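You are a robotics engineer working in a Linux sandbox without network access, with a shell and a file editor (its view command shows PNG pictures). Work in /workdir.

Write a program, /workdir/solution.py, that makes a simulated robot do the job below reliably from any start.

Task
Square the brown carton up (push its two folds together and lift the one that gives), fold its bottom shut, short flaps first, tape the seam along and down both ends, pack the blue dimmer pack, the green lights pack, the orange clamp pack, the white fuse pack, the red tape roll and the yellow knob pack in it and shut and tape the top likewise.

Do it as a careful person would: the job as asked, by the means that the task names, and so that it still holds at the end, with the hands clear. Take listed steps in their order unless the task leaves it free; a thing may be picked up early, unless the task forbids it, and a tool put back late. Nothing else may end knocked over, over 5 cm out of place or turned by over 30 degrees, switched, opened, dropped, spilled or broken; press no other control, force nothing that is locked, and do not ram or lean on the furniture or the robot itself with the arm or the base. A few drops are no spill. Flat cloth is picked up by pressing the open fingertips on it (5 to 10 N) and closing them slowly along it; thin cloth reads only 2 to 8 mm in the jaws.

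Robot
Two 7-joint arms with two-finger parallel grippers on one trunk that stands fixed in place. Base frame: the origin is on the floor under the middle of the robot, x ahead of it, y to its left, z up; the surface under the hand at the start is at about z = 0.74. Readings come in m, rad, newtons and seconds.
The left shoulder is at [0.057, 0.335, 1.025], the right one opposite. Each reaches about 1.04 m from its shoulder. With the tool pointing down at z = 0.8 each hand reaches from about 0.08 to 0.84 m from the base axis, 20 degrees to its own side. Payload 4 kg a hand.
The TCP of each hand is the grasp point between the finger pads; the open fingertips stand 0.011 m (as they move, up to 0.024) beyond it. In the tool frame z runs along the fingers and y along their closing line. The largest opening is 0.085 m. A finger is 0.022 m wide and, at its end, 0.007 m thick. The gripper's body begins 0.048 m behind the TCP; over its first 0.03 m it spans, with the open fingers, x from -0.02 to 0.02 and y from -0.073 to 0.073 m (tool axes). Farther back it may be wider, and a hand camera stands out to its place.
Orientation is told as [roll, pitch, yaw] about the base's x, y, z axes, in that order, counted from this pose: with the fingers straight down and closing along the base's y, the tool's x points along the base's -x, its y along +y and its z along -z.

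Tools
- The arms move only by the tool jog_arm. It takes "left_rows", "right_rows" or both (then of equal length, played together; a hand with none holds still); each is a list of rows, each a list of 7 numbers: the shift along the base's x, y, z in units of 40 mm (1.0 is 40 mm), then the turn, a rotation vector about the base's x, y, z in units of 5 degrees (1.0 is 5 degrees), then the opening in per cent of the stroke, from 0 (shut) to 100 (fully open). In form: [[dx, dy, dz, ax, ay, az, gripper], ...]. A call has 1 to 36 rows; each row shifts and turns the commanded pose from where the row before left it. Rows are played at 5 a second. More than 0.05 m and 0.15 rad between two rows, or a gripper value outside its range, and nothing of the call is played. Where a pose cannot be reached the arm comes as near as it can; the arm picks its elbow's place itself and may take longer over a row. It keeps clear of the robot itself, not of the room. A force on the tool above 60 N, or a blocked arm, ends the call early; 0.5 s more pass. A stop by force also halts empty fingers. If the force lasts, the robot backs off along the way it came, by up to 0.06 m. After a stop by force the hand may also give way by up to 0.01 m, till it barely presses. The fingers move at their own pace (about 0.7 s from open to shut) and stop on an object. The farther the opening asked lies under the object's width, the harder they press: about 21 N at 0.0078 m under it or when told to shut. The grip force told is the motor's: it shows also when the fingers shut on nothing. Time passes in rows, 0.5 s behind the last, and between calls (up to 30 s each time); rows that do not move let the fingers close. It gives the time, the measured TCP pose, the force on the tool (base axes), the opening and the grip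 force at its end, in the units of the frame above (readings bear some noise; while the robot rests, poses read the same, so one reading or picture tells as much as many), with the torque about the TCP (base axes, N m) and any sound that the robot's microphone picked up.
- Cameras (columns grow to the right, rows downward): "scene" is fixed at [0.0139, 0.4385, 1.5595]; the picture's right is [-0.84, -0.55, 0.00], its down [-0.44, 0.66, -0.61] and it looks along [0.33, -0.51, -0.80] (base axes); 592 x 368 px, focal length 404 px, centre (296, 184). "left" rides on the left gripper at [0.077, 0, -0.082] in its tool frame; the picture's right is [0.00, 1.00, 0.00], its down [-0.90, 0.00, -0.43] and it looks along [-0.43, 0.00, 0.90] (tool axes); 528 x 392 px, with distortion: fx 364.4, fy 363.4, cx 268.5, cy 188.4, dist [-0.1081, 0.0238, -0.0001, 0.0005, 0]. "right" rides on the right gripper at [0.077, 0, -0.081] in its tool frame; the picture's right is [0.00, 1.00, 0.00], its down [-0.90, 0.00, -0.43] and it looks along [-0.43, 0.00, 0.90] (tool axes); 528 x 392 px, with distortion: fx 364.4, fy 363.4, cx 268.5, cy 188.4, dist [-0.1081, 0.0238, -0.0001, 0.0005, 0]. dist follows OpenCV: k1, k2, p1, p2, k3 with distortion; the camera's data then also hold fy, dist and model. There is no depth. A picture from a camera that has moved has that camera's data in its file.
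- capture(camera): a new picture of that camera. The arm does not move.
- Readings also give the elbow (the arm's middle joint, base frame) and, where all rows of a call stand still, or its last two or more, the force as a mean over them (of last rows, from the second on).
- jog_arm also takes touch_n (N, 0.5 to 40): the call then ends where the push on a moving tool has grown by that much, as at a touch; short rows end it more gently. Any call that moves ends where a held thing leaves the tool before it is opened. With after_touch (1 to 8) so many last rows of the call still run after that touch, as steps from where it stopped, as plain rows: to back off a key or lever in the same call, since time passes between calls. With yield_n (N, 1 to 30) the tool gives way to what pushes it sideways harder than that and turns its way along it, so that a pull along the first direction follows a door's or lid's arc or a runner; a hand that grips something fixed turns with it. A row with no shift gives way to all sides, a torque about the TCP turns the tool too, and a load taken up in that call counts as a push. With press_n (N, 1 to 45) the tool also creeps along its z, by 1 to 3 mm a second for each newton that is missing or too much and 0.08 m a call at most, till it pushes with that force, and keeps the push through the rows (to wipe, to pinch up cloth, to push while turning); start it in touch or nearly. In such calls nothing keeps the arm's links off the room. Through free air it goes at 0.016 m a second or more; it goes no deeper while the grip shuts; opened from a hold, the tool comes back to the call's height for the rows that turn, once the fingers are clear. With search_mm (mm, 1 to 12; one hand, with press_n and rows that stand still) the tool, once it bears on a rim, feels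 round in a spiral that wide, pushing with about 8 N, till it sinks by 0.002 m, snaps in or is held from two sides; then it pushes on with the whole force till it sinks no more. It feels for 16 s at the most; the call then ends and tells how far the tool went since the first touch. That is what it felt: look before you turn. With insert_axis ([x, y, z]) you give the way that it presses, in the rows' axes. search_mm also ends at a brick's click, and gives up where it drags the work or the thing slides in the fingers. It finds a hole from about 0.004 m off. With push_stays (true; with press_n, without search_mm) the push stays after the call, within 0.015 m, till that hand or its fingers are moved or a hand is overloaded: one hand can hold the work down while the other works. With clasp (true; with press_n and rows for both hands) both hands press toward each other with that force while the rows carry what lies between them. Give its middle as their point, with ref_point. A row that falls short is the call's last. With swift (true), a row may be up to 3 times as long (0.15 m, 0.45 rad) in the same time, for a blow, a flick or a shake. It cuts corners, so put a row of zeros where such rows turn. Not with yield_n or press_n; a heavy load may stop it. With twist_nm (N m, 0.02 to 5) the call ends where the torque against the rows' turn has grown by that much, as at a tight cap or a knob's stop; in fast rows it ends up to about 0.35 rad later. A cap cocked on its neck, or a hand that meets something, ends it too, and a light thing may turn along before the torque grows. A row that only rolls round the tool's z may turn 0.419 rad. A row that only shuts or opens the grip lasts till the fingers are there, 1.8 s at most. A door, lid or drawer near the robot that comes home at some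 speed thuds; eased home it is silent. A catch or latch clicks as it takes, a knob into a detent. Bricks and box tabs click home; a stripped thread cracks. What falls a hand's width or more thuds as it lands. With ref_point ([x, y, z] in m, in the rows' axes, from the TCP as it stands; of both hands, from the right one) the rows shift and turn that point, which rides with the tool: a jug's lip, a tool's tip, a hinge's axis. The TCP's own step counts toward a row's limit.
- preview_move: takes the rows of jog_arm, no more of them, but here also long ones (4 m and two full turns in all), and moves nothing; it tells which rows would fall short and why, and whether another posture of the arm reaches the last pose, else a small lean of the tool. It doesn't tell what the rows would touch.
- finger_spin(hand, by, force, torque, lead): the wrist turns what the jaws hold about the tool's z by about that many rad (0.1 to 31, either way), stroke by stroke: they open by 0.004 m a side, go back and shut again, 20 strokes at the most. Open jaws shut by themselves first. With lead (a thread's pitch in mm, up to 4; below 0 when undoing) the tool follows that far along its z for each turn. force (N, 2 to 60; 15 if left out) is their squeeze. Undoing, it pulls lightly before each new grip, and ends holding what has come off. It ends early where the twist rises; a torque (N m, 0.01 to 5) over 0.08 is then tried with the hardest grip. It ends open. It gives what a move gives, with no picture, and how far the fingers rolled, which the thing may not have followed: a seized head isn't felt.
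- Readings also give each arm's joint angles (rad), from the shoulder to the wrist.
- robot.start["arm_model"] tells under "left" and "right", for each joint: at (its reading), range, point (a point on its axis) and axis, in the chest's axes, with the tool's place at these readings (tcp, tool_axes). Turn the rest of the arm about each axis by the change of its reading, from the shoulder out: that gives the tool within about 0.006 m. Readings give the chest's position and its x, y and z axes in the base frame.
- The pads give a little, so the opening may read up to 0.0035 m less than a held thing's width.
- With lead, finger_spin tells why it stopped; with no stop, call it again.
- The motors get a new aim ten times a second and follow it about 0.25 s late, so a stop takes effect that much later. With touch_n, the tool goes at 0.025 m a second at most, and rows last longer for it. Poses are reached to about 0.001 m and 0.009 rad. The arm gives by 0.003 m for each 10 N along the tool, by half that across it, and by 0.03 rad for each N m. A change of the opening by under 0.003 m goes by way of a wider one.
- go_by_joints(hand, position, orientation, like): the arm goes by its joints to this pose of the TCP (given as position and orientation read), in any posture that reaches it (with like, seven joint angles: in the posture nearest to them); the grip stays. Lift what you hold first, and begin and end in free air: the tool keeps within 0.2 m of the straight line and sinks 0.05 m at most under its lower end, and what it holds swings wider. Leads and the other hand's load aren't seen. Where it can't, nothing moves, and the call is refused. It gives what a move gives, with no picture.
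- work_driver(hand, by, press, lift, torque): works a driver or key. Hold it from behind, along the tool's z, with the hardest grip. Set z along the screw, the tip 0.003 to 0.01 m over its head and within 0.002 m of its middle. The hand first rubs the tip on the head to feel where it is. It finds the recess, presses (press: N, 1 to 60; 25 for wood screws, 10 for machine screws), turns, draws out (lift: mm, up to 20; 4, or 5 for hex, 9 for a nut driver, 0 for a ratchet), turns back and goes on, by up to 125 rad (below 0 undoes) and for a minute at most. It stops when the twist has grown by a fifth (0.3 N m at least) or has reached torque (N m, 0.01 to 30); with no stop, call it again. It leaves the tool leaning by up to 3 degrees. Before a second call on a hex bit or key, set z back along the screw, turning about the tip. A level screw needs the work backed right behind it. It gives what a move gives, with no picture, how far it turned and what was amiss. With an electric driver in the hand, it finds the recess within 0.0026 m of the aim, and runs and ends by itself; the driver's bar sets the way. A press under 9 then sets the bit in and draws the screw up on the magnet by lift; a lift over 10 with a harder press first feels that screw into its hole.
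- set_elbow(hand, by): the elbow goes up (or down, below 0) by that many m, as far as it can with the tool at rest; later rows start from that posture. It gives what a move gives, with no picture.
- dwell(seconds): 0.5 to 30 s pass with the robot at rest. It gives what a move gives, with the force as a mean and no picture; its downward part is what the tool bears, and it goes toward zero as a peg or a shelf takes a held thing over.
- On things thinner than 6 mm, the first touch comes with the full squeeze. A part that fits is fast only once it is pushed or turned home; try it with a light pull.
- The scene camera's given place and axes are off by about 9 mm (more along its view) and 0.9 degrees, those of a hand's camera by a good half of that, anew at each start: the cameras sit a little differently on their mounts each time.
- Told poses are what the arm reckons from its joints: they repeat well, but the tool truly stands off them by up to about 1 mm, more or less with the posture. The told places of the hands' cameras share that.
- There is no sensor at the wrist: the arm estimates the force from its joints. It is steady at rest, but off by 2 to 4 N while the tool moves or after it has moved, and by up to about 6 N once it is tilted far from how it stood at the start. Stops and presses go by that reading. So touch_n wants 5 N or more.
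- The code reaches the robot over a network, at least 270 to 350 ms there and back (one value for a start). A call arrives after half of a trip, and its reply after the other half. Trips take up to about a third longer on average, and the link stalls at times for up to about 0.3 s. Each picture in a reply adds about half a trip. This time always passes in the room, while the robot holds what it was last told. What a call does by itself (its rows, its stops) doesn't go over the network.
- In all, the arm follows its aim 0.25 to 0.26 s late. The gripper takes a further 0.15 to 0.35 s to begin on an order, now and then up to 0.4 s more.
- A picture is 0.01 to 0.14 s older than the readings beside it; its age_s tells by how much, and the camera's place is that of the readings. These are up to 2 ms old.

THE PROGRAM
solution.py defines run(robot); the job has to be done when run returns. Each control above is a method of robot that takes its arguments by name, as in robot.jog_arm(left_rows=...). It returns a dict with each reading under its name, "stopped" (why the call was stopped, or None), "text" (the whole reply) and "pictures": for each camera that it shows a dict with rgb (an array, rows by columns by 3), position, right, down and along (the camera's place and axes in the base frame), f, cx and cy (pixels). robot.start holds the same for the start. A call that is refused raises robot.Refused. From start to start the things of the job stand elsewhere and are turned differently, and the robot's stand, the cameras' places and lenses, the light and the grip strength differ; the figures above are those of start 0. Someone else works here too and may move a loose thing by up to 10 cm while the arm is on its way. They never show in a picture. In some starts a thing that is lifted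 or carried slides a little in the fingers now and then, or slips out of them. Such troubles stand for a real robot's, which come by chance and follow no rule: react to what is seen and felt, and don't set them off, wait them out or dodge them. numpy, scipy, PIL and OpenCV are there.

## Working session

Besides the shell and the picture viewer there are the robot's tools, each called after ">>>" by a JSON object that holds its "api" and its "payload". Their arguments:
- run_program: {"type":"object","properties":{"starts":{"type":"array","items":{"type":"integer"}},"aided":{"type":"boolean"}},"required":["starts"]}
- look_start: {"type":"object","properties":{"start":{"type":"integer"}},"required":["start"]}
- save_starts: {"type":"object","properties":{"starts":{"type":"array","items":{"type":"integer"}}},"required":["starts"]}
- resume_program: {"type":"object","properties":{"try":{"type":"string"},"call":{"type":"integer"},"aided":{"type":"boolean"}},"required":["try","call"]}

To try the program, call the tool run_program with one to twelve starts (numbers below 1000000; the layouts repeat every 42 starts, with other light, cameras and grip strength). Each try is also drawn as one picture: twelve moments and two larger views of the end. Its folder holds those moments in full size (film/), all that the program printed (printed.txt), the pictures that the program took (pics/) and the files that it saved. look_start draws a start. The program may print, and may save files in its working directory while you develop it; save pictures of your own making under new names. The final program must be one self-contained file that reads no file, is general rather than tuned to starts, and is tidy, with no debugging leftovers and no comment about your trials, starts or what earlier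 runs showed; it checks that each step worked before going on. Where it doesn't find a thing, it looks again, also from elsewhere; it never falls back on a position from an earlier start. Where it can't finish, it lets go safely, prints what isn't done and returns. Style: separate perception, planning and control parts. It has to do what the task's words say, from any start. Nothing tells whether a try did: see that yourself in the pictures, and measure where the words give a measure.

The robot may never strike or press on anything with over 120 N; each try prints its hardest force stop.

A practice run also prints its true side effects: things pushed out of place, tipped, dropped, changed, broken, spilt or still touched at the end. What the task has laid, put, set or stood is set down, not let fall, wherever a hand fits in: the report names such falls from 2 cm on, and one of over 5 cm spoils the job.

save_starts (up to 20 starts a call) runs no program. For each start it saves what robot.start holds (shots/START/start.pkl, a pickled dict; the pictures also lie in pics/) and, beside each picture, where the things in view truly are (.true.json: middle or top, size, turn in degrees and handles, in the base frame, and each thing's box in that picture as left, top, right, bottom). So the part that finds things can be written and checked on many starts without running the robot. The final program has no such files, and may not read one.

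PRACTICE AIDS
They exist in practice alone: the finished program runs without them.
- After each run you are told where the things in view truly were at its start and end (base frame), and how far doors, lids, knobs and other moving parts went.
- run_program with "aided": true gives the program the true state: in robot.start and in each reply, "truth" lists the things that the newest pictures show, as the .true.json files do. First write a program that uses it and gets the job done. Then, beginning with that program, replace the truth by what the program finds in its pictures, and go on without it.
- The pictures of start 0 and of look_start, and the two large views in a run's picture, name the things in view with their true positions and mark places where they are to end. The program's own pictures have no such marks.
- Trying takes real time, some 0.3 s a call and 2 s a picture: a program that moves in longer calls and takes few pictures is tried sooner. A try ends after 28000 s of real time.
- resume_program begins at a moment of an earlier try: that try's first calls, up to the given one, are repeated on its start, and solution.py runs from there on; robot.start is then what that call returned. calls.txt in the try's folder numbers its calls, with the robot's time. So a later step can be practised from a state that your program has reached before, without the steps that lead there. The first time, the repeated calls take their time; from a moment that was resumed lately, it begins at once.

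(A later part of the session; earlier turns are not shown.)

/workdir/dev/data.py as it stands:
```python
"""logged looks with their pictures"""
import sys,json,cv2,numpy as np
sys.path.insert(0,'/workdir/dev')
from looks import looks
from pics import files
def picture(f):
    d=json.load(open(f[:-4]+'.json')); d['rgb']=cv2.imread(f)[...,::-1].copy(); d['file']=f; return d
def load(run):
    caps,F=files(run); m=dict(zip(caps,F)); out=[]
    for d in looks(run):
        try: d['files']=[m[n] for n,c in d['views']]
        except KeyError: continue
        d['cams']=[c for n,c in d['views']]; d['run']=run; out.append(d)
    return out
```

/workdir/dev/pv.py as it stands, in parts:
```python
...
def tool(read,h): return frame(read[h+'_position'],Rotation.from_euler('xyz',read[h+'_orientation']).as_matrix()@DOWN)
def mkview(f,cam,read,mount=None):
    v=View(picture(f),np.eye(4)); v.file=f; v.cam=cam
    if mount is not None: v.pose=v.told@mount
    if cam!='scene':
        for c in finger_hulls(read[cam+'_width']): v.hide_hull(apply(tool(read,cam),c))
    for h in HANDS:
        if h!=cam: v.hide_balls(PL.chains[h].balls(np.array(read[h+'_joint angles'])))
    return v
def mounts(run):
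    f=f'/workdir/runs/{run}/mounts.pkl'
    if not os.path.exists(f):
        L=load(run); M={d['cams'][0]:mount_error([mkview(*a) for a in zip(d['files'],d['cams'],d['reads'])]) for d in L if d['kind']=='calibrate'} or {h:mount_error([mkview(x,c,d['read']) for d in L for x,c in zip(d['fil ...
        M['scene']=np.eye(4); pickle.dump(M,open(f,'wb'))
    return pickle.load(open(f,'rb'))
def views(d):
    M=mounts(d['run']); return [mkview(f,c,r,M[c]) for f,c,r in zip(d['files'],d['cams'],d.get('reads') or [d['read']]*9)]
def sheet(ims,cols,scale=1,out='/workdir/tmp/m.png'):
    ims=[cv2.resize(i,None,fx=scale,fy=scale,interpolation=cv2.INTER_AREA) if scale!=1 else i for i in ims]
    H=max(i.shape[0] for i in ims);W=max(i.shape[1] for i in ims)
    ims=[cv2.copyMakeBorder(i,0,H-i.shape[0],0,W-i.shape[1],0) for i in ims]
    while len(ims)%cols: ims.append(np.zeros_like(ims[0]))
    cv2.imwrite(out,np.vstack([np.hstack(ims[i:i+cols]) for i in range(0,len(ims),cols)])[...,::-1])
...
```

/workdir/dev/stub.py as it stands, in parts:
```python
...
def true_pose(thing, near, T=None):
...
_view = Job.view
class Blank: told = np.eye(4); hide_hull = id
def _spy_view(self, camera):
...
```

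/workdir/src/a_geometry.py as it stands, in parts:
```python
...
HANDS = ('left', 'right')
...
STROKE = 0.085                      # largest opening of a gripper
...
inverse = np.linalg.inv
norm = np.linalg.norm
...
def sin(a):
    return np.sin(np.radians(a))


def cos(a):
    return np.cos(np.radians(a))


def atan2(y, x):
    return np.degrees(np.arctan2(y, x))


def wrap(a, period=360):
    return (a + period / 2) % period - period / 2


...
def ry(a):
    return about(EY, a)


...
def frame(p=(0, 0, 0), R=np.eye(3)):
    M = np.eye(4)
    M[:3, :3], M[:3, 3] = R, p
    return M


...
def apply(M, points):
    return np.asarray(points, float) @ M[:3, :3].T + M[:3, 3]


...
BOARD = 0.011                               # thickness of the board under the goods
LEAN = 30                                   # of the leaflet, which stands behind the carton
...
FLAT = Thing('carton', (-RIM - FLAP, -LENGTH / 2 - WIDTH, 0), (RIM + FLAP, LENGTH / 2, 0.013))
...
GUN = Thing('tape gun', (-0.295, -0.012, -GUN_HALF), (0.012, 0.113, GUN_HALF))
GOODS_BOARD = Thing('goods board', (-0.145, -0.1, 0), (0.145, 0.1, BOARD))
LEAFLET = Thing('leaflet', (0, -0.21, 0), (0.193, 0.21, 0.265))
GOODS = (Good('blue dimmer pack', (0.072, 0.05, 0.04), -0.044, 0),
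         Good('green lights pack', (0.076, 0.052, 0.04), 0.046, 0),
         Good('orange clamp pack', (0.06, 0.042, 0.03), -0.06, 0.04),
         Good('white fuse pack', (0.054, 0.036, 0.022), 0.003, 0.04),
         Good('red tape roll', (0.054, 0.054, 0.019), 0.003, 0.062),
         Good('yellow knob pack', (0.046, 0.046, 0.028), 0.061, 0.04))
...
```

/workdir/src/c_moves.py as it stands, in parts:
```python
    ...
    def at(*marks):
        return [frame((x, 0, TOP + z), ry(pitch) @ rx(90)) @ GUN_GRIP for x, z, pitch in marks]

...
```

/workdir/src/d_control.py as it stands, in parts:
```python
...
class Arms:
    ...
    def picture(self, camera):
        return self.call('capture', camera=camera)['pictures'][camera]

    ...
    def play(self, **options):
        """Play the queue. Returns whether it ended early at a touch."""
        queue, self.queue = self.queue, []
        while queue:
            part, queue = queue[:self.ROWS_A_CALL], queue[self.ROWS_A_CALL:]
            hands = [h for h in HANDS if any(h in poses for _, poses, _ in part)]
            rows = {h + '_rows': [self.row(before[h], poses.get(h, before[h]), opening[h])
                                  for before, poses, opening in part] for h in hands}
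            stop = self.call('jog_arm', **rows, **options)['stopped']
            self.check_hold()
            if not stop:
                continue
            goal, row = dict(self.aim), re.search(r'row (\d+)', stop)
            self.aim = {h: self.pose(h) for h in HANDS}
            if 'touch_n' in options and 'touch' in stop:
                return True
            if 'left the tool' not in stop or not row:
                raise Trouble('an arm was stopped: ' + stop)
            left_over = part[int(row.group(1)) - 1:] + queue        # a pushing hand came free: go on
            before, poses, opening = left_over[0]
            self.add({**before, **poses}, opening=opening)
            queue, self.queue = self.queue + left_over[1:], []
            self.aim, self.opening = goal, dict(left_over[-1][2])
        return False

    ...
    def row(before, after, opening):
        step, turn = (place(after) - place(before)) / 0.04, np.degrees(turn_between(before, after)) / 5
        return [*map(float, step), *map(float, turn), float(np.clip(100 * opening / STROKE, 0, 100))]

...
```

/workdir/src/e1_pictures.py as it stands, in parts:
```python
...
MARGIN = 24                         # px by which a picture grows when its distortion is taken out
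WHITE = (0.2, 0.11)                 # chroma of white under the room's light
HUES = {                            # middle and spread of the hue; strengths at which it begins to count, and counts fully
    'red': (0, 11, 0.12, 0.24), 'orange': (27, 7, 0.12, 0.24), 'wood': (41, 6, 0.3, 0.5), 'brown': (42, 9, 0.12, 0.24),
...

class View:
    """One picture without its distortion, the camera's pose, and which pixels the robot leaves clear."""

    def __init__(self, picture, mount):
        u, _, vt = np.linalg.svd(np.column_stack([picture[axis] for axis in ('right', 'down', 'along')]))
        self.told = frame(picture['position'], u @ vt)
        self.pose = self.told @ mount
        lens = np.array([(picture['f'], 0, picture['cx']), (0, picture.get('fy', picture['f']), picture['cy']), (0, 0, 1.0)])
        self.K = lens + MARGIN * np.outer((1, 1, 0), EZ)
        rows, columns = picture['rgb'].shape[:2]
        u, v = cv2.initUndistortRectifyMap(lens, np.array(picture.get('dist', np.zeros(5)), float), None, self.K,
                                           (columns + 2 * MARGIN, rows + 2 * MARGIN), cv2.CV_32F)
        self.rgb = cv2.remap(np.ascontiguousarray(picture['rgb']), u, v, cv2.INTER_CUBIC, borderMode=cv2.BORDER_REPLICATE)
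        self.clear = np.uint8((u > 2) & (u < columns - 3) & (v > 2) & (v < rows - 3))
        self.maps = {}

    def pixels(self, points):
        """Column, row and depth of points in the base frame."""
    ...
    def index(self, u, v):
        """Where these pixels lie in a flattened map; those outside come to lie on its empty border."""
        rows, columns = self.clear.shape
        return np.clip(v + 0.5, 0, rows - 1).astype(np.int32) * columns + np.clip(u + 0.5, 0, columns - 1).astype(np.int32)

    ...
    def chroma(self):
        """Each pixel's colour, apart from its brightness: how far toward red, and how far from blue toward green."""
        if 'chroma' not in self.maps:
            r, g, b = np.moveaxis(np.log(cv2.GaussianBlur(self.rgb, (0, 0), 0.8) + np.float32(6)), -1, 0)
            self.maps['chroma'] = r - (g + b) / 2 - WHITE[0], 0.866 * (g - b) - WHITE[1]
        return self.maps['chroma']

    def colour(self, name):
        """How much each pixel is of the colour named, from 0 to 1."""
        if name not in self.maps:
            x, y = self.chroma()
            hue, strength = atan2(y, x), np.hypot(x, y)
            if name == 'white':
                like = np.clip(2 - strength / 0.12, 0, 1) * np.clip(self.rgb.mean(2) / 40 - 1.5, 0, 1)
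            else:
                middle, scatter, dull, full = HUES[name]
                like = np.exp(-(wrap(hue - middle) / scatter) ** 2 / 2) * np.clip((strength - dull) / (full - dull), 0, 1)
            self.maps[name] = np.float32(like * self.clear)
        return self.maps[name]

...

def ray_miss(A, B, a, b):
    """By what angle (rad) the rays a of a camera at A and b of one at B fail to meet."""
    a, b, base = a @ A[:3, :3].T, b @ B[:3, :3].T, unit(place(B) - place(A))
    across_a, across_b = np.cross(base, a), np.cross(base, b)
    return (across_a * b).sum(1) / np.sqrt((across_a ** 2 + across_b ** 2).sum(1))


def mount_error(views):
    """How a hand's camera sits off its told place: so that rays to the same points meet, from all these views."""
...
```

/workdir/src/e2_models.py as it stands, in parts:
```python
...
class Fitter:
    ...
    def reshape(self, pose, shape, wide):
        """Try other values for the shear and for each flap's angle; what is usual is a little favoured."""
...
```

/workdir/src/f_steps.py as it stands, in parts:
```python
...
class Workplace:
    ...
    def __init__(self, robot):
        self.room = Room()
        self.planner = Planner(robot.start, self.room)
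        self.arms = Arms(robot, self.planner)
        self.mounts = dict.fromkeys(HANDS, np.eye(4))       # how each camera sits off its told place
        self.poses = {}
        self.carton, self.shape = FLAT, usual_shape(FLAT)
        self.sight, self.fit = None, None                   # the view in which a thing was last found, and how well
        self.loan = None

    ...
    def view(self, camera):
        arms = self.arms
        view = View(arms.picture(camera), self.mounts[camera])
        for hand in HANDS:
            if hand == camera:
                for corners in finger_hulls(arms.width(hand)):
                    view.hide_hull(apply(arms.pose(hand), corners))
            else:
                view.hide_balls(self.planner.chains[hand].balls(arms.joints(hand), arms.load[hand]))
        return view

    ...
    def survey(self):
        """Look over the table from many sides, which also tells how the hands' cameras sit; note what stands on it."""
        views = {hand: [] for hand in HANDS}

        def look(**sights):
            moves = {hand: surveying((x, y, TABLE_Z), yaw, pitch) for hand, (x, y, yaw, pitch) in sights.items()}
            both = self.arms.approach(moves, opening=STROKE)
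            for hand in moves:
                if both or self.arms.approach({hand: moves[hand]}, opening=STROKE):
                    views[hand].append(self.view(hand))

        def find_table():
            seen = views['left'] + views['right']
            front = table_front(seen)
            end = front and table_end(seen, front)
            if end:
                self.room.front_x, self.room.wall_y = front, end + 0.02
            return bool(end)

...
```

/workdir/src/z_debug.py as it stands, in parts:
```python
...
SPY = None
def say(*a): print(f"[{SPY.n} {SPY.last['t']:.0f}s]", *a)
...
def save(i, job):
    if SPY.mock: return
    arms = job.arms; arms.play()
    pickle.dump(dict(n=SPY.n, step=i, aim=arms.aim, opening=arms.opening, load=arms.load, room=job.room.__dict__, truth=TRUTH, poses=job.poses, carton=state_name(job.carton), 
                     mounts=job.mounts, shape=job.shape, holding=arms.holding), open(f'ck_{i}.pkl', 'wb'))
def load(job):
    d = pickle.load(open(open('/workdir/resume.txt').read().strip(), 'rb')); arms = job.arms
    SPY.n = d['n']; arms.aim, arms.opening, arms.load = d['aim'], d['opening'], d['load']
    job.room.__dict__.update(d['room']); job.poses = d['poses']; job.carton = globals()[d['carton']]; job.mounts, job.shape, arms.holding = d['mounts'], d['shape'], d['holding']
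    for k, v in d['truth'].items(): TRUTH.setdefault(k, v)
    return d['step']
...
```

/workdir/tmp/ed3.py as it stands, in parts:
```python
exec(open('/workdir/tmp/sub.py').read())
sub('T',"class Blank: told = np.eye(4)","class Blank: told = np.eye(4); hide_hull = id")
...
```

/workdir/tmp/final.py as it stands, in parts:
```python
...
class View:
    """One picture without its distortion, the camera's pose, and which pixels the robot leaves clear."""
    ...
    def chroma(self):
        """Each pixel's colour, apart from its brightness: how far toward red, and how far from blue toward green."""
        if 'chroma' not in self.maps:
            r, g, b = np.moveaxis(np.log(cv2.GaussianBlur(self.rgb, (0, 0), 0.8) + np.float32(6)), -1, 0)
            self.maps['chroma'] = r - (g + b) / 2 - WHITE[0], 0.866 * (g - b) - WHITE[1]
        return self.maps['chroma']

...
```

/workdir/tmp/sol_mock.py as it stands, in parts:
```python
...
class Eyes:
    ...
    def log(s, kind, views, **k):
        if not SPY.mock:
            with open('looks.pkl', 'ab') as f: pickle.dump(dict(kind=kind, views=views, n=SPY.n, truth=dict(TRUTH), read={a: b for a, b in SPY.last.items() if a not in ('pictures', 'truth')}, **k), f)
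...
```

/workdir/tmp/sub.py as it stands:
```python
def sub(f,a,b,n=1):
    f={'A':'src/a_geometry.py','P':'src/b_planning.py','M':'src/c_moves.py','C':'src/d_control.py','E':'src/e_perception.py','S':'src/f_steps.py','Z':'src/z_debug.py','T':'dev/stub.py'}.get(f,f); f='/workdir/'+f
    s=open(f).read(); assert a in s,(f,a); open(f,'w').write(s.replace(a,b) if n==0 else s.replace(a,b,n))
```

```bash
cd /workdir; cat > tmp/q4.py <<'E'
exec(open('/workdir/dev/pv.py').read())
def chroma_at(vs,P):
    out=[]
    for v in vs:
        ok=v.at(v.clear,P)>0
        x,y=v.chroma(); L=v.rgb.mean(2)
        out.append(np.column_stack([v.at(x,P),v.at(y,P),v.at(L,P)])[ok])
    out=np.vstack(out); return np.median(out,0) if len(out)>5 else np.full(3,np.nan)
R={}
for run in sorted(os.listdir('/workdir/runs')):
    if run<'047': continue
    try: L=load(run)
    except Exception as e: continue
    C=[d for d in L if d['kind']=='calibrate'][:2]
    if len(C)<2: continue
    T=C[1]['truth']; b=T['carton leaflet']['centre'][:2]
    for d in C:
        vs=views(d); row={}
        g=lambda a,b,z: np.array([(x,y,z) for x in np.linspace(-a,a,9) for y in np.linspace(-b,b,9)])
        allx=np.vstack([np.column_stack([v.chroma()[0][v.clear>0],v.chroma()[1][v.clear>0]]) for v in vs])
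        F=true_pose(FLAT,None,T); row['flat']=chroma_at(vs,apply(F,g(0.1,0.15,0.012)+(0,-0.07,0)))
        Lf=true_pose(LEAFLET,None,T)@frame(R=ry(LEAN)); row['leaf']=chroma_at(vs,apply(Lf,[(0,y,z) for y in np.linspace(-.19,.19,15) for z in np.linspace(.02,.28,12)]))
        row['wood']=chroma_at(vs,g(0.03,0.1,0.74)+(b[0]-0.30,b[1]-0.40,0)) if d['cams'][0]=='right' else chroma_at(vs,g(0.1,0.02,0.74)+(b[0]-0.2,b[1]+0.18,0))
        if d['cams'][0]=='left':
            for G in GOODS:
                if G.name in T: row[G.name[:4]]=chroma_at(vs,apply(true_pose(G,None,T),g(G.high[0]*.8,G.high[1]*.8,G.high[2])))
        R[run,d['cams'][0]]=row
        print(run[-2:],d['cams'][0][0],' '.join('%s %5.2f %5.2f %3.0f|'%(k[:2],*v) for k,v in row.items()))
pickle.dump(R,open('/workdir/tmp/chroma.pkl','wb'))
E
python3 tmp/q4.py
```

```text
19 l fl  0.27  0.24 109| le  0.03  0.07 136| wo  0.37  0.33 106| bl -0.36 -0.22 173| gr -0.28  0.06 132| or  0.62  0.38 139| wh  0.01  0.01 194| re  0.54  0.01  95| ye  0.82  1.20 119|
19 r fl  0.30  0.24 100| le  0.06  0.07 112| wo  0.51  0.43  69|Traceback (most recent call last):
  File "/workdir/tmp/q4.py", line 16, in <module>
    T=C[1]['truth']; b=T['carton leaflet']['centre'][:2]
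                       ~^^^^^^^^^^^^^^^^^^
KeyError: 'carton leaflet'
```

```bash
cd /workdir; sed -i "s/    T=C\[1\]\['truth'\]; b=/    T=C[1]['truth']\n    if 'carton leaflet' not in T: continue\n    b=/" tmp/q4.py; python3 tmp/q4.py; ls runs | tr '\n' ' '
```

```text
19 l fl  0.27  0.24 109| le  0.03  0.07 136| wo  0.37  0.33 106| bl -0.36 -0.22 173| gr -0.28  0.06 132| or  0.62  0.38 139| wh  0.01  0.01 194| re  0.54  0.01  95| ye  0.82  1.20 119|
19 r fl  0.30  0.24 100| le  0.06  0.07 112| wo  0.51  0.43  69|
44 l fl  0.22  0.23 122| le -0.03  0.05 147| wo  0.21  0.23 129| bl -0.44 -0.26 158| gr -0.34  0.09 128| or  0.52  0.30 147| wh -0.02 -0.00 210| re  0.53 -0.02  99| ye  0.68  1.02 140|
44 r fl  0.26  0.23 105| le  0.02  0.05 121| wo  0.43  0.38  66|
45 l fl  0.20  0.20 114| le -0.06  0.01 148| wo  0.31  0.30 106| bl -0.63 -0.37 120| gr -0.49  0.19  78| or  0.47  0.26 147| wh -0.08 -0.04 209| re  0.53 -0.06 101| ye  0.55  0.85 143|
45 r fl  0.20  0.20 106| le -0.05  0.02 136| wo  0.38  0.36  76|
47 l fl  0.23  0.22 109| le -0.02  0.04 139| wo  0.35  0.32 108| bl -0.43 -0.26 158| gr -0.31  0.05 133| or  0.53  0.30 143| wh -0.03 -0.01 196| re  0.58 -0.03  87| ye  0.75  1.13 117|
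47 r fl  0.30  0.23 109| le  0.04  0.05 133| wo  0.50  0.42  69|
49 l fl  0.31  0.24 139| le  0.08  0.06 151| wo  0.46  0.37 126| bl -0.43 -0.29 140| gr -0.28  0.24  76| or  0.62  0.38 152| wh  0.09  0.02 208| re  0.69 -0.01 137| ye -0.15 -0.03 246|
49 r fl  0.28  0.24 110| le  0.03  0.05 138| wo  0.49  0.43  77|
50 l fl  0.27  0.23 104| le  0.02  0.04 124| wo  0.39  0.33 111| bl -0.50 -0.32 129| gr -0.28  0.10 110| or  0.48  0.25 156| wh -0.05 -0.03 216| re  0.69 -0.01 105| ye  0.42  0.59 164|
50 r fl  0.21  0.18 119| le -0.05  0.01 130| wo  0.37  0.32  83|
52 l fl  0.28  0.23 107| le  0.02  0.05 141| wo  0.27  0.23 110| bl -0.38 -0.25 161| gr -0.28  0.03 131| or  0.62  0.36 132| wh  0.01 -0.01 197| re  0.65 -0.01  82| ye  0.78  1.11 118|
52 r fl  0.24  0.22 117| le -0.01  0.04 132| wo  0.44  0.39  82|
53 l fl  0.21  0.22 108| le -0.03  0.05 123| wo  0.33  0.31  98| bl -0.46 -0.27 152| gr -0.36  0.05 122| or  0.58  0.35 128| wh -0.03 -0.01 187| re  0.63 -0.00  70| ye  0.66  1.01 121|
53 r fl  0.29  0.24 103| le  0.04  0.06 124| wo  0.47  0.41  70|
54 l fl  0.24  0.21 104| le  0.01  0.04 113| wo  0.36  0.33 104| bl -0.43 -0.26 152| gr -0.32  0.04 126| or  0.67  0.40 119| wh  0.00 -0.02 188| re  0.58 -0.05  94| ye  0.63  0.94 137|
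54 r fl  0.27  0.23 108| le  0.07  0.10 121| wo  0.48  0.42  74|
55 l fl  0.26  0.23 107| le  0.02  0.05 132| wo  0.38  0.31  99| bl -0.27 -0.19 180| gr -0.31  0.11  98| or  0.54  0.28 134| wh  0.01 -0.00 198| re  0.74  0.00  66| ye  0.65  0.93 138|
55 r fl  0.23  0.21  96| le -0.02  0.04 116| wo  0.45  0.41  67|
56 l fl  0.25  0.23 110| le  0.01  0.05 126| wo  0.25  0.23 116| bl -0.38 -0.24 165| gr -0.28  0.05 132| or  0.56  0.31 145| wh -0.01 -0.00 193| re  0.63 -0.02  85| ye  0.80  1.17 115|
56 r fl  0.22  0.21 113| le -0.03  0.04 133| wo  0.40  0.36  75|
57 l fl  0.33  0.25 109| le  0.06  0.06 146| wo  0.44  0.35 111| bl -0.33 -0.22 163| gr -0.24  0.08 138| or  0.61  0.34 153| wh  0.06  0.02 202| re  0.65  0.00  98| ye  0.79  1.10 139|
57 r fl  0.30  0.24  99| le  0.06  0.06 119| wo  0.48  0.40  67|
54 l fl  0.23  0.21 104| le -0.03  0.02 129| wo  0.36  0.33 104| bl -0.42 -0.26 151| gr -0.32  0.04 127| or  0.67  0.40 120| wh  0.00 -0.02 189| re  0.57 -0.05  94| ye  0.63  0.94 136|
54 r fl  0.27  0.23 108| le  0.07  0.10 122| wo  0.49  0.43  74|
58 l fl  0.23  0.23 112| le -0.02  0.04 135| wo  0.26  0.24 112| bl -0.42 -0.26 164| gr -0.32  0.04 141| or  0.56  0.32 148| wh -0.01 -0.01 196| re  0.62 -0.00  85| ye  0.78  1.16 117|
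58 r fl  0.21  0.21 115| le -0.03  0.04 127| wo  0.40  0.37  75|
59 l fl  0.21  0.21 121| le -0.03  0.04 139| wo  0.21  0.21 121| bl -0.47 -0.28 163| gr -0.33  0.05 127| or  0.52  0.28 146| wh -0.02 -0.01 191| re  0.60 -0.01  74| ye  0.78  1.19 127|
59 r fl  0.24  0.22 121| le -0.01  0.04 140| wo  0.43  0.39  80|
60 l fl  0.20  0.20 105| le -0.05  0.02 124| wo  0.32  0.31 104| bl -0.46 -0.28 158| gr -0.35  0.03 126| or  0.48  0.27 145| wh -0.07 -0.03 208| re  0.46 -0.05  91| ye  0.67  1.04 130|
60 r fl  0.25  0.22 111| le  0.01  0.05 131| wo  0.42  0.38  81|
62 l fl  0.29  0.24 107| le  0.03  0.05 137| wo  0.40  0.34 107| bl -0.38 -0.24 157| gr -0.27  0.07 136| or  0.65  0.37 141| wh  0.05  0.01 200| re  0.59 -0.02  93| ye  0.64  0.88 134|
62 r fl  0.35  0.27 109| le  0.13  0.13 128| wo  0.51  0.42  75|
63 l fl  0.32  0.26 117| le  0.08  0.08 142| wo  0.32  0.27 121| bl -0.35 -0.22 171| gr -0.24  0.08 132| or  0.65  0.38 147| wh  0.07  0.03 202| re  0.70  0.03  88| ye  0.85  1.18 125|
63 r fl  0.23  0.21 109| le -0.02  0.04 131| wo  0.46  0.41  74|
64 l fl  0.24  0.21 111| le -0.01  0.03 138| wo  0.36  0.31 108| bl -0.40 -0.26 169| gr -0.29  0.04 139| or  0.56  0.29 143| wh -0.00 -0.02 196| re  0.66 -0.02  74| ye  0.80  1.16 128|
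64 r fl  0.24  0.22 112| le -0.01  0.04 134| wo  0.45  0.41  73|
65 l fl  0.50  0.33 112| le  0.22  0.13 154| wo  0.63  0.44 115| bl -0.21 -0.18 150| gr -0.08  0.16 130| or  0.75  0.41 144| wh  0.14  0.08 209| re  0.80  0.08  99| ye  0.96  1.14 142|
65 r fl  0.31  0.28 106| le  0.07  0.11 130| wo  0.54  0.49  74|
002_start1 005_start19 006_start19 007_start19 008_start19 009_start19 010_start19 011_start19 012_start19 013_start19 014_start19 015_start19 016_start0 016_start19 017_start0 017_start19 018_start0 019_start19 020_start19 021_start19 022_start19 023_start19 024_start19 025_start19 026_start19 027_start19 028_start19 029_start19 030_start19 031_start19 032_start19 033_start19 034_start1 034_start10 034_start12 034_start2 034_start3 034_start35 034_start4 034_start5 034_start6 034_start7 034_start8 034_start9 035_start103 035_start145 035_start61 036_start61 037_start61 038_start61 039_start61 040_start61 041_start61 042_start61 043_start61 044_start61 045_start61 046_start61 047_start0 047_start12 047_start19 047_start22 047_start26 047_start37 048_start0 048_start19 048_start26 048_start37 049_start19 049_start26 049_start37 050_start19 050_start26 051_start44 051_start45 051_start46 051_start47 051_start48 051_start49 051_start50 051_start51 052_start52 052_start53 052_start54 052_start55 052_start56 052_start57 053_start52 054_start54 054_start58 054_start59 054_start60 054_start62 054_start63 054_start64 054_start65 
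```

```bash
cd /workdir; cat > tmp/q5.py <<'E'
exec(open('/workdir/dev/pv.py').read())
ims=[]
for run in ('054_start65','054_start60'):
    C=[d for d in load(run) if d['kind']=='calibrate'][:2]
    for d in C:
        vs=views(d); ims+=[vs[0].rgb,vs[1].rgb,vs[3].rgb]
sheet(ims,3,0.75)
E
python3 tmp/q5.py
```

```text
(no output)
```

View /workdir/tmp/m.png

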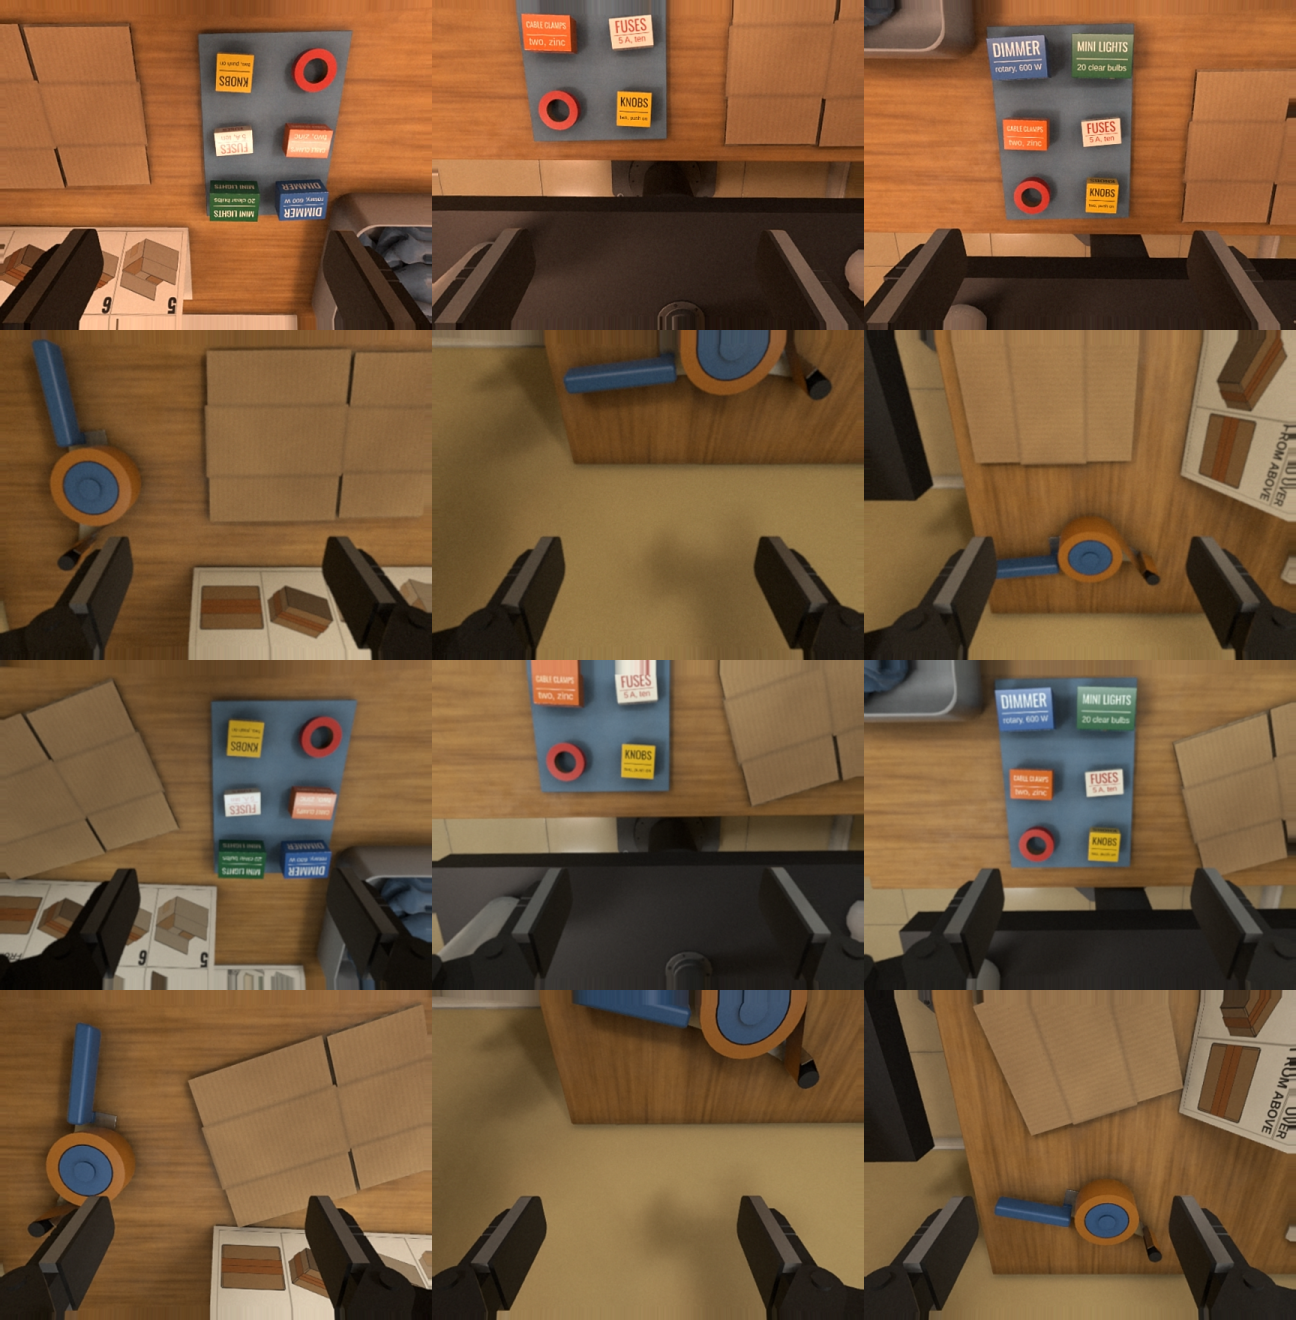

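```bash
cd /workdir; cat > tmp/q6.py <<'E'
exec(open('/workdir/dev/pv.py').read())
R=pickle.load(open('/workdir/tmp/chroma.pkl','rb'))
def ch(rgb):
    r,g,b=np.log(rgb+6); return np.array([r-(g+b)/2,0.866*(g-b)])
rows=[]
for (run,cam),row in R.items():
    d=[d for d in load(run) if d['kind']=='calibrate' and d['cams'][0]==cam][0]; vs=views(d); out=[];out2=[]
    for v,r in zip(vs,d['reads']):
        w=r[cam+'_width']
        P=apply(tool(r,cam),[(0.011,s*(w/2+0.003),z) for s in(1,-1) for z in np.linspace(-0.02,0.004,13)])
        Q=apply(tool(r,cam),[(x,s*(w/2),z) for s in(1,-1) for z in np.linspace(-0.02,0.004,13) for x in(-.005,0,.005)])
        out.append(np.mean([[v.at(v.rgb[...,k],P)] for k in range(3)],(1,2))); out2.append(np.mean([[v.at(v.rgb[...,k],Q)] for k in range(3)],(1,2)))
    a=np.array([ch(o) for o in out]); b=np.array([ch(o) for o in out2])
    allp=np.vstack([np.column_stack([v.chroma()[0][v.clear>0],v.chroma()[1][v.clear>0]]) for v in vs[:1]])
    rows.append(np.r_[row['flat'][:2],a.mean(0),b.mean(0),a[0],np.median(allp,0)])
    print(run[-2:],cam[0],rows[-1].round(2),a.std(0).round(2),np.mean(out).round(),np.mean(out2).round())
rows=np.array(rows); print(rows.mean(0)); print(rows.std(0))
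for k in (2,4,6,8): print(k,(rows[:,k:k+2]-rows[:,:2]).mean(0),(rows[:,k:k+2]-rows[:,:2]).std(0))
E
python3 tmp/q6.py | tail -22
```

```text
54 l [0.23 0.21 0.18 0.13 0.29 0.21 0.25 0.16 0.24 0.22] [0.11 0.09] 56.0 25.0
54 r [0.27 0.23 0.25 0.19 0.37 0.28 0.3  0.21 0.29 0.27] [0.13 0.12] 72.0 27.0
58 l [0.23 0.23 0.18 0.14 0.27 0.2  0.28 0.21 0.23 0.23] [0.11 0.09] 73.0 30.0
58 r [0.21 0.21 0.2  0.17 0.29 0.24 0.26 0.2  0.23 0.22] [0.14 0.12] 74.0 28.0
59 l [0.21 0.21 0.15 0.13 0.24 0.18 0.24 0.18 0.22 0.22] [0.1  0.08] 75.0 34.0
59 r [0.24 0.22 0.22 0.17 0.31 0.24 0.22 0.15 0.25 0.22] [0.14 0.12] 81.0 31.0
60 l [0.2  0.2  0.14 0.11 0.22 0.18 0.22 0.16 0.22 0.21] [0.1  0.08] 69.0 29.0
60 r [0.25 0.22 0.22 0.17 0.32 0.25 0.26 0.16 0.35 0.3 ] [0.12 0.11] 76.0 31.0
62 l [0.29 0.24 0.23 0.16 0.32 0.22 0.3  0.19 0.32 0.28] [0.1  0.08] 70.0 30.0
62 r [0.35 0.27 0.35 0.25 0.45 0.32 0.38 0.23 0.39 0.32] [0.14 0.12] 60.0 29.0
63 l [0.32 0.26 0.26 0.18 0.36 0.24 0.36 0.24 0.32 0.26] [0.11 0.09] 72.0 32.0
63 r [0.23 0.21 0.21 0.16 0.3  0.24 0.23 0.16 0.25 0.22] [0.13 0.12] 77.0 30.0
64 l [0.24 0.21 0.18 0.11 0.26 0.17 0.22 0.13 0.28 0.22] [0.07 0.05] 75.0 30.0
64 r [0.24 0.22 0.21 0.17 0.31 0.24 0.21 0.13 0.25 0.23] [0.12 0.11] 78.0 30.0
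65 l [0.5  0.33 0.43 0.23 0.56 0.32 0.49 0.28 0.52 0.34] [0.09 0.07] 75.0 30.0
65 r [0.31 0.28 0.28 0.23 0.4  0.33 0.31 0.23 0.37 0.32] [0.13 0.12] 73.0 28.0
[0.262 0.229 0.226 0.166 0.317 0.235 0.272 0.182 0.292 0.252]
[0.054 0.025 0.06  0.036 0.066 0.043 0.058 0.035 0.063 0.035]
2 [-0.036 -0.063] [0.03  0.027]
4 [0.056 0.006] [0.03  0.033]
6 [ 0.01  -0.047] [0.024 0.023]
8 [0.03  0.023] [0.031 0.023]
```

```bash
cd /workdir; ls runs/054_start65/pics | head -5; cat dev/pics.py | head -20; cat > tmp/q6.py <<'E'
exec(open('/workdir/dev/pv.py').read())
R=pickle.load(open('/workdir/tmp/chroma.pkl','rb'))
def ch(rgb):
    r,g,b=np.log(rgb+6); return np.array([r-(g+b)/2,0.866*(g-b)])
def cast(f):
    v=View(picture(f),np.eye(4)); T=v.told@inverse(frame((0.077,0,-0.082),np.column_stack([(0,1,0),(-.902,0,-.431),(-.431,0,.902)])))
    P=apply(T,[(0.011,s*(STROKE/2+0.003),z) for s in(1,-1) for z in np.linspace(-0.02,0.004,13)])
    Q=apply(T,[(x,s*(STROKE/2),z) for s in(1,-1) for z in np.linspace(-0.02,0.004,13) for x in(-.005,0,.005)])
    return [np.array([np.median(v.at(v.chroma()[k],X)) for k in range(2)]) for X in (P,Q)]
rows=[]
for (run,cam),row in R.items():
    f=sorted(glob.glob(f'/workdir/runs/{run}/pics/*{cam}.png'))[0]
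    rows.append(np.r_[row['flat'][:2],np.concatenate(cast(f))])
rows=np.array(rows); print(f,rows.mean(0)); print(rows.std(0))
for k in (2,4): print(k,(rows[:,k:k+2]-rows[:,:2]).mean(0),(rows[:,k:k+2]-rows[:,:2]).std(0))
A=np.array([[cast(f'/workdir/shots/{i}/pics/000_{c}.png')[0] for c in HANDS] for i in range(44)])
print(A.reshape(44,4).round(2).T)
E
python3 tmp/q6.py | tail -22
```

```text
000_left.json
000_left.png
000_right.json
000_right.png
000_scene.json
"""map look records to picture files"""
import glob,os,sys
sys.path.insert(0,'/workdir/dev'); from looks import looks
def files(run):
    """call number -> picture file, by order"""
    calls=[l.split() for l in open(f'/workdir/runs/{run}/calls.txt') if l[0].isdigit()]
    caps=[int(c[0]) for c in calls if c[-1]=='capture']
    F=[f for f in sorted(glob.glob(f'/workdir/runs/{run}/pics/*.png'),key=lambda f:int(os.path.basename(f).split('_')[0])) if not os.path.basename(f).startswith('000')]
    return caps,F
if __name__=='__main__':
    caps,F=files(sys.argv[1]); print(len(caps),len(F)); m=dict(zip(caps,F))
    for d in looks(sys.argv[1]): print(d['n'],d['kind'],d.get('thing'),[os.path.basename(m.get(n,'?')) for n,c in d['views']],d['views'])
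/workdir/runs/054_start65/pics/000_right.png [0.262 0.229 0.094 0.091 0.069 0.083]
[0.054 0.025 0.088 0.062 0.089 0.062]
2 [-0.167 -0.139] [0.066 0.056]
4 [-0.193 -0.146] [0.054 0.048]
[[ 0.08  0.13  0.09  0.15  0.06  0.01 -0.01  0.14  0.23  0.03 -0.18  0.21  0.14  0.08  0.05  0.    0.02  0.04  0.06 -0.03 -0.    0.08  0.09  0.13  0.03  0.05  0.14
   0.07  0.13  0.06  0.04  0.05  0.22  0.05  0.01  0.06  0.03  0.09  0.13  0.03  0.03  0.08  0.03  0.02]
 [ 0.08  0.1   0.12  0.16  0.07  0.01 -0.01  0.11  0.2   0.03 -0.07  0.17  0.07  0.08  0.07  0.03  0.03  0.06  0.06  0.04  0.07  0.07  0.13  0.13  0.03  0.07  0.09
   0.06  0.1   0.05  0.06  0.09  0.21  0.05  0.03  0.08  0.04  0.09  0.1   0.02  0.04  0.08  0.05  0.03]
 [ 0.25  0.15  0.13 -0.05  0.05  0.09  0.14  0.07  0.12  0.06  0.02  0.17  0.06  0.01  0.14  0.11  0.07  0.14  0.1   0.08  0.12 -0.02  0.1   0.16  0.05  0.06  0.18
   0.06  0.16  0.13  0.12  0.03  0.08  0.16  0.2   0.05  0.11  0.21  0.06  0.22  0.05  0.02  0.04  0.01]
 [ 0.18  0.14  0.12  0.02  0.08  0.1   0.12  0.1   0.08  0.06  0.04  0.15  0.07  0.02  0.12  0.11  0.09  0.1   0.12  0.08  0.12  0.02  0.11  0.14  0.05  0.07  0.18
   0.09  0.18  0.14  0.1   0.04  0.09  0.13  0.21  0.08  0.09  0.22  0.06  0.18  0.06  0.03  0.06  0.04]]
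```

```bash
cd /workdir; cat > tmp/q6.py <<'E'
exec(open('/workdir/dev/pv.py').read())
R=pickle.load(open('/workdir/tmp/chroma.pkl','rb'))
def med(vs): return np.median(np.vstack([np.dstack(v.chroma())[(v.clear>0)&(v.rgb.mean(2)>60)][::7] for v in vs]),0)
def warm(vs):
    c=np.vstack([np.dstack(v.chroma())[(v.clear>0)&(v.rgb.mean(2)>60)][::7] for v in vs]); m=np.median(c,0)
    for _ in range(3): m=np.median(c[norm(c-m,axis=1)<0.2],0)
    return m
rows=[];cams=[]
for (run,cam),row in R.items():
    d=[d for d in load(run) if d['kind']=='calibrate' and d['cams'][0]==cam][0]; vs=views(d)
    rows.append(np.r_[row['flat'][:2],med(vs[:1]),med(vs[:-4]),med(vs),med(vs[-4:]),warm(vs[:-4]),warm(vs)]); cams.append(cam)
rows=np.array(rows); cams=np.array(cams)
for k in range(2,14,2):
    e=rows[:,k:k+2]-rows[:,:2]; print(k,e.mean(0),e.std(0),np.abs(e-e.mean(0)).max(0),e[cams=='left'].mean(0),e[cams=='right'].mean(0))
E
python3 tmp/q6.py | tail -22
```

```text
2 [0.03  0.022] [0.032 0.023] [0.097 0.066] [0.026 0.018] [0.034 0.026]
4 [0.018 0.035] [0.02  0.023] [0.072 0.037] [0.025 0.015] [0.011 0.055]
6 [0.015 0.027] [0.007 0.021] [0.027 0.034] [0.014 0.007] [0.016 0.047]
8 [0.02  0.018] [0.017 0.016] [0.048 0.035] [0.013 0.006] [0.026 0.03 ]
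10 [0.048 0.06 ] [0.052 0.025] [0.09  0.049] [0.094 0.075] [0.002 0.044]
12 [0.061 0.062] [0.053 0.031] [0.076 0.048] [0.113 0.092] [0.009 0.032]
```

```bash
cd /workdir; cat > tmp/ed5.py <<'E'
exec(open('/workdir/tmp/sub.py').read())
E1='src/e1_pictures.py'
sub(E1,"WHITE = (0.2, 0.11)                 # chroma of white under the room's light\n","TABLE_TINT = (0.265, 0.25)          # chroma, beside white, of the middling pixel in views of the table\n")
sub(E1,'''class View:
    """One picture without its distortion, the camera's pose, and which pixels the robot leaves clear."""

    def __init__(self, picture, mount):
''','''Flaws = namedtuple('Flaws', 'mount white', defaults=(np.eye(4), (0, 0)))    # how a camera sits off its told place; its chroma of white


class View:
    """One picture without its distortion, the camera's pose, and which pixels the robot leaves clear."""

    def __init__(self, picture, flaws):
''')
sub(E1,"        self.pose = self.told @ mount\n","")
sub(E1,'''        self.maps = {}

    def pixels''','''        self.allow_for(flaws)

    def allow_for(self, flaws):
        self.pose, self.white, self.maps = self.told @ flaws.mount, flaws.white, {}

    def pixels''')
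sub(E1,"r - (g + b) / 2 - WHITE[0], 0.866 * (g - b) - WHITE[1]","np.float32([r - (g + b) / 2, 0.866 * (g - b)])")
sub(E1,"            x, y = self.chroma()\n","            x, y = self.chroma() - np.float32(self.white)[:, None, None]\n")
sub(E1,'''def ray_miss(''','''def white_of(views):
    """The chroma that white has for the camera that took these views of the table."""
    return np.median(np.hstack([view.chroma()[:, (view.clear > 0) & (view.rgb.mean(2) > 60)] for view in views]), 1) - TABLE_TINT


def ray_miss(''')
sub('S',"        self.mounts = dict.fromkeys(HANDS, np.eye(4))       # how each camera sits off its told place\n","        self.flaws = dict.fromkeys(HANDS, Flaws())\n")
sub('S',"self.mounts[camera])","self.flaws[camera])")
sub('S','''        def find_table():
            seen''','''        def find_table(calibrated=False):
            for hand in HANDS:
                self.flaws[hand] = Flaws(mount_error(views[hand]) if calibrated else np.eye(4), white_of(views[hand]))
                for view in views[hand]:
                    view.allow_for(self.flaws[hand])
            seen''')
sub('S','''        for hand in HANDS:
            self.mounts[hand] = mount_error(views[hand])
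            for view in views[hand]:
                view.pose = view.told @ self.mounts[hand]
        find_table()
''','''        find_table(calibrated=True)
''')
sub('S',"which also tells how the hands' cameras sit;","which also tells the flaws of the hands' cameras;")
sub('Z',"mounts=job.mounts,","flaws={h: tuple(f) for h, f in job.flaws.items()},")
sub('Z',"job.mounts, job.shape, arms.holding = d['mounts'],","job.flaws, job.shape, arms.holding = {h: Flaws(*d['flaws'][h]) if 'flaws' in d else Flaws(d['mounts'][h], (0.2, 0.11)) for h in HANDS},")
sub('T',"class Blank: told = np.eye(4); hide_hull = id","_white = white_of\ndef white_of(views):\n    if SPY.mock: return (0, 0)\n    w = _white(views); len(views) > 5 and say('white', w.round(2)); return w\nclass Blank: told = np.eye(4); hide_hull = allow_for = id")
sub('dev/pv.py',"v=View(picture(f),np.eye(4)); v.file=f; v.cam=cam\n    if mount is not None: v.pose=v.told@mount","v=View(picture(f),Flaws(*mount) if mount else Flaws()); v.file=f; v.cam=cam")
s=open('/workdir/dev/pv.py').read(); a=s.index('def mounts(run)'); b=s.index('def views(d)')
open('/workdir/dev/pv.py','w').write(s[:a]+'''def mounts(run):
    f=f'/workdir/runs/{run}/flaws.pkl'
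    if not os.path.exists(f):
        M={}
        for d in load(run):
            if d['kind']=='calibrate' and d['cams'][0] not in M:
                vs=[mkview(*a) for a in zip(d['files'],d['cams'],d['reads'])]; M[d['cams'][0]]=(mount_error(vs),white_of(vs))
        pickle.dump(M,open(f,'wb'))
    return pickle.load(open(f,'rb'))
'''+s[b:])
sub('C',"if 'touch_n' in options and 'touch' in stop:","if 'touch_n' in options and 'as much as was asked' in stop:")
E
python3 tmp/ed5.py; grep -h "as was asked" runs/054*/out.txt | head -3 | cut -c1-250; grep -n mounts dev/*.py | head
cat > tmp/q4.py <<'E'
exec(open('/workdir/dev/pv.py').read())
def chroma_at(vs,P):
    out=[]
    for v in vs:
        ok=v.at(v.clear,P)>0
        if ok.mean()<0.5: continue
        x,y=v.chroma()-np.float32(v.white)[:,None,None]; L=v.rgb.mean(2)
        m=np.median(np.column_stack([v.at(x,P),v.at(y,P),v.at(L,P)])[ok],0); out.append((atan2(m[1],m[0])%360,np.hypot(*m[:2]),m[2]))
    return out
A={}
for run in sorted(os.listdir('/workdir/runs')):
    if run<'051': continue
    try: L=load(run)
    except Exception as e: continue
    C=[d for d in L if d['kind']=='calibrate'][:2]
    if len(C)<2: continue
    T=C[1]['truth']
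    if 'carton leaflet' not in T: continue
    g=lambda a,b,z: np.array([(x,y,z) for x in np.linspace(-a,a,9) for y in np.linspace(-b,b,9)])
    vs=views(C[0])
    for G in GOODS:
        P=g(G.high[0]*.8,G.high[1]*.8,G.high[2])
        if 'roll' in G.name: P=[(0.021*cos(a),0.021*sin(a),G.high[2]) for a in range(0,360,20)]
        A.setdefault(G.name,[]).extend(chroma_at(vs,apply(true_pose(G,None,T),P)))
    A.setdefault('board',[]).extend(chroma_at(vs,apply(true_pose(GOODS_BOARD,None,T),g(0.14,0.09,BOARD))))
    vs=views(C[1]); Gp=true_pose(GUN,None,T)
    A.setdefault('hub',[]).extend(chroma_at(vs,apply(Gp,g(.02,.02,.023)+(-.105,.06,0))))
    A.setdefault('handle',[]).extend(chroma_at(vs,apply(Gp,g(.05,.006,.01)+(-.23,.0335,0))))
    A.setdefault('roll',[]).extend(chroma_at(vs,apply(Gp,[(-.105+0.046*cos(a),.0605+0.046*sin(a),.023) for a in range(0,360,20)])))
for k,v in A.items():
    v=np.array(v); 
    if 'red' in k: v[:,0]=wrap(v[:,0])
    print(k,len(v),*np.percentile(v,(3,15,50,85,97),axis=0).T.round(2))
E
python3 tmp/q4.py
```

```text
  [247] TEXT ["stopped in row 16 (right hand): the force on the tool changed by as much as was asked; the commanded pose now lies on the row's line, as far along as "]
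Trying again to pack the yellow knob pack: an arm was stopped: stopped in row 16 (right hand): the force on the tool changed by as much as was asked; the commanded pose now lies on the row's line, as far along as the tool got.
dev/pv.py:17:def mounts(run):
dev/pv.py:27:    M=mounts(d['run']); return [mkview(f,c,r,M[c]) for f,c,r in zip(d['files'],d['cams'],d.get('reads') or [d['read']]*9)]
blue dimmer pack 93 [207.88 208.79 209.75 210.5  211.31] [0.34 0.37 0.52 0.68 0.72] [104.11 114.27 145.33 195.53 213.41]
green lights pack 91 [145.92 149.11 165.46 182.27 184.2 ] [0.24 0.25 0.33 0.48 0.53] [ 64.8   74.5  118.   176.5  188.97]
orange clamp pack 106 [20.32 27.01 31.87 35.17 38.21] [0.22 0.42 0.75 0.94 1.11] [110.05 119.67 138.   164.33 191.42]
white fuse pack 104 [ 19.63  26.94  54.86 194.88 201.99] [0.01 0.01 0.03 0.06 0.13] [179.33 186.82 200.   214.22 230.4 ]
red tape roll 107 [-2.9  -1.61  2.43  5.17  6.53] [0.46 0.66 0.89 1.19 1.28] [ 73.38  80.45 103.17 114.58 145.3 ]
yellow knob pack 107 [54.44 55.66 56.39 58.06 70.1 ] [0.18 0.38 1.35 1.55 1.62] [110.45 116.6  132.67 174.53 195.25]
board 103 [201.95 202.65 203.13 203.59 203.91] [0.41 0.42 0.44 0.45 0.46] [ 87.69  91.77  98.67 105.57 115.79]
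hub 89 [208.69 209.06 209.46 209.97 210.81] [0.72 0.78 0.82 0.84 0.85] [68.55 72.6  80.33 88.47 94.57]
handle 94 [208.44 208.74 209.34 210.07 211.04] [0.71 0.75 0.79 0.83 0.84] [64.73 69.3  75.5  80.84 87.49]
roll 91 [40.09 41.17 42.37 42.78 43.29] [0.83 0.9  0.99 1.02 1.04] [ 79.57  84.    91.67  98.58 105.65]
```

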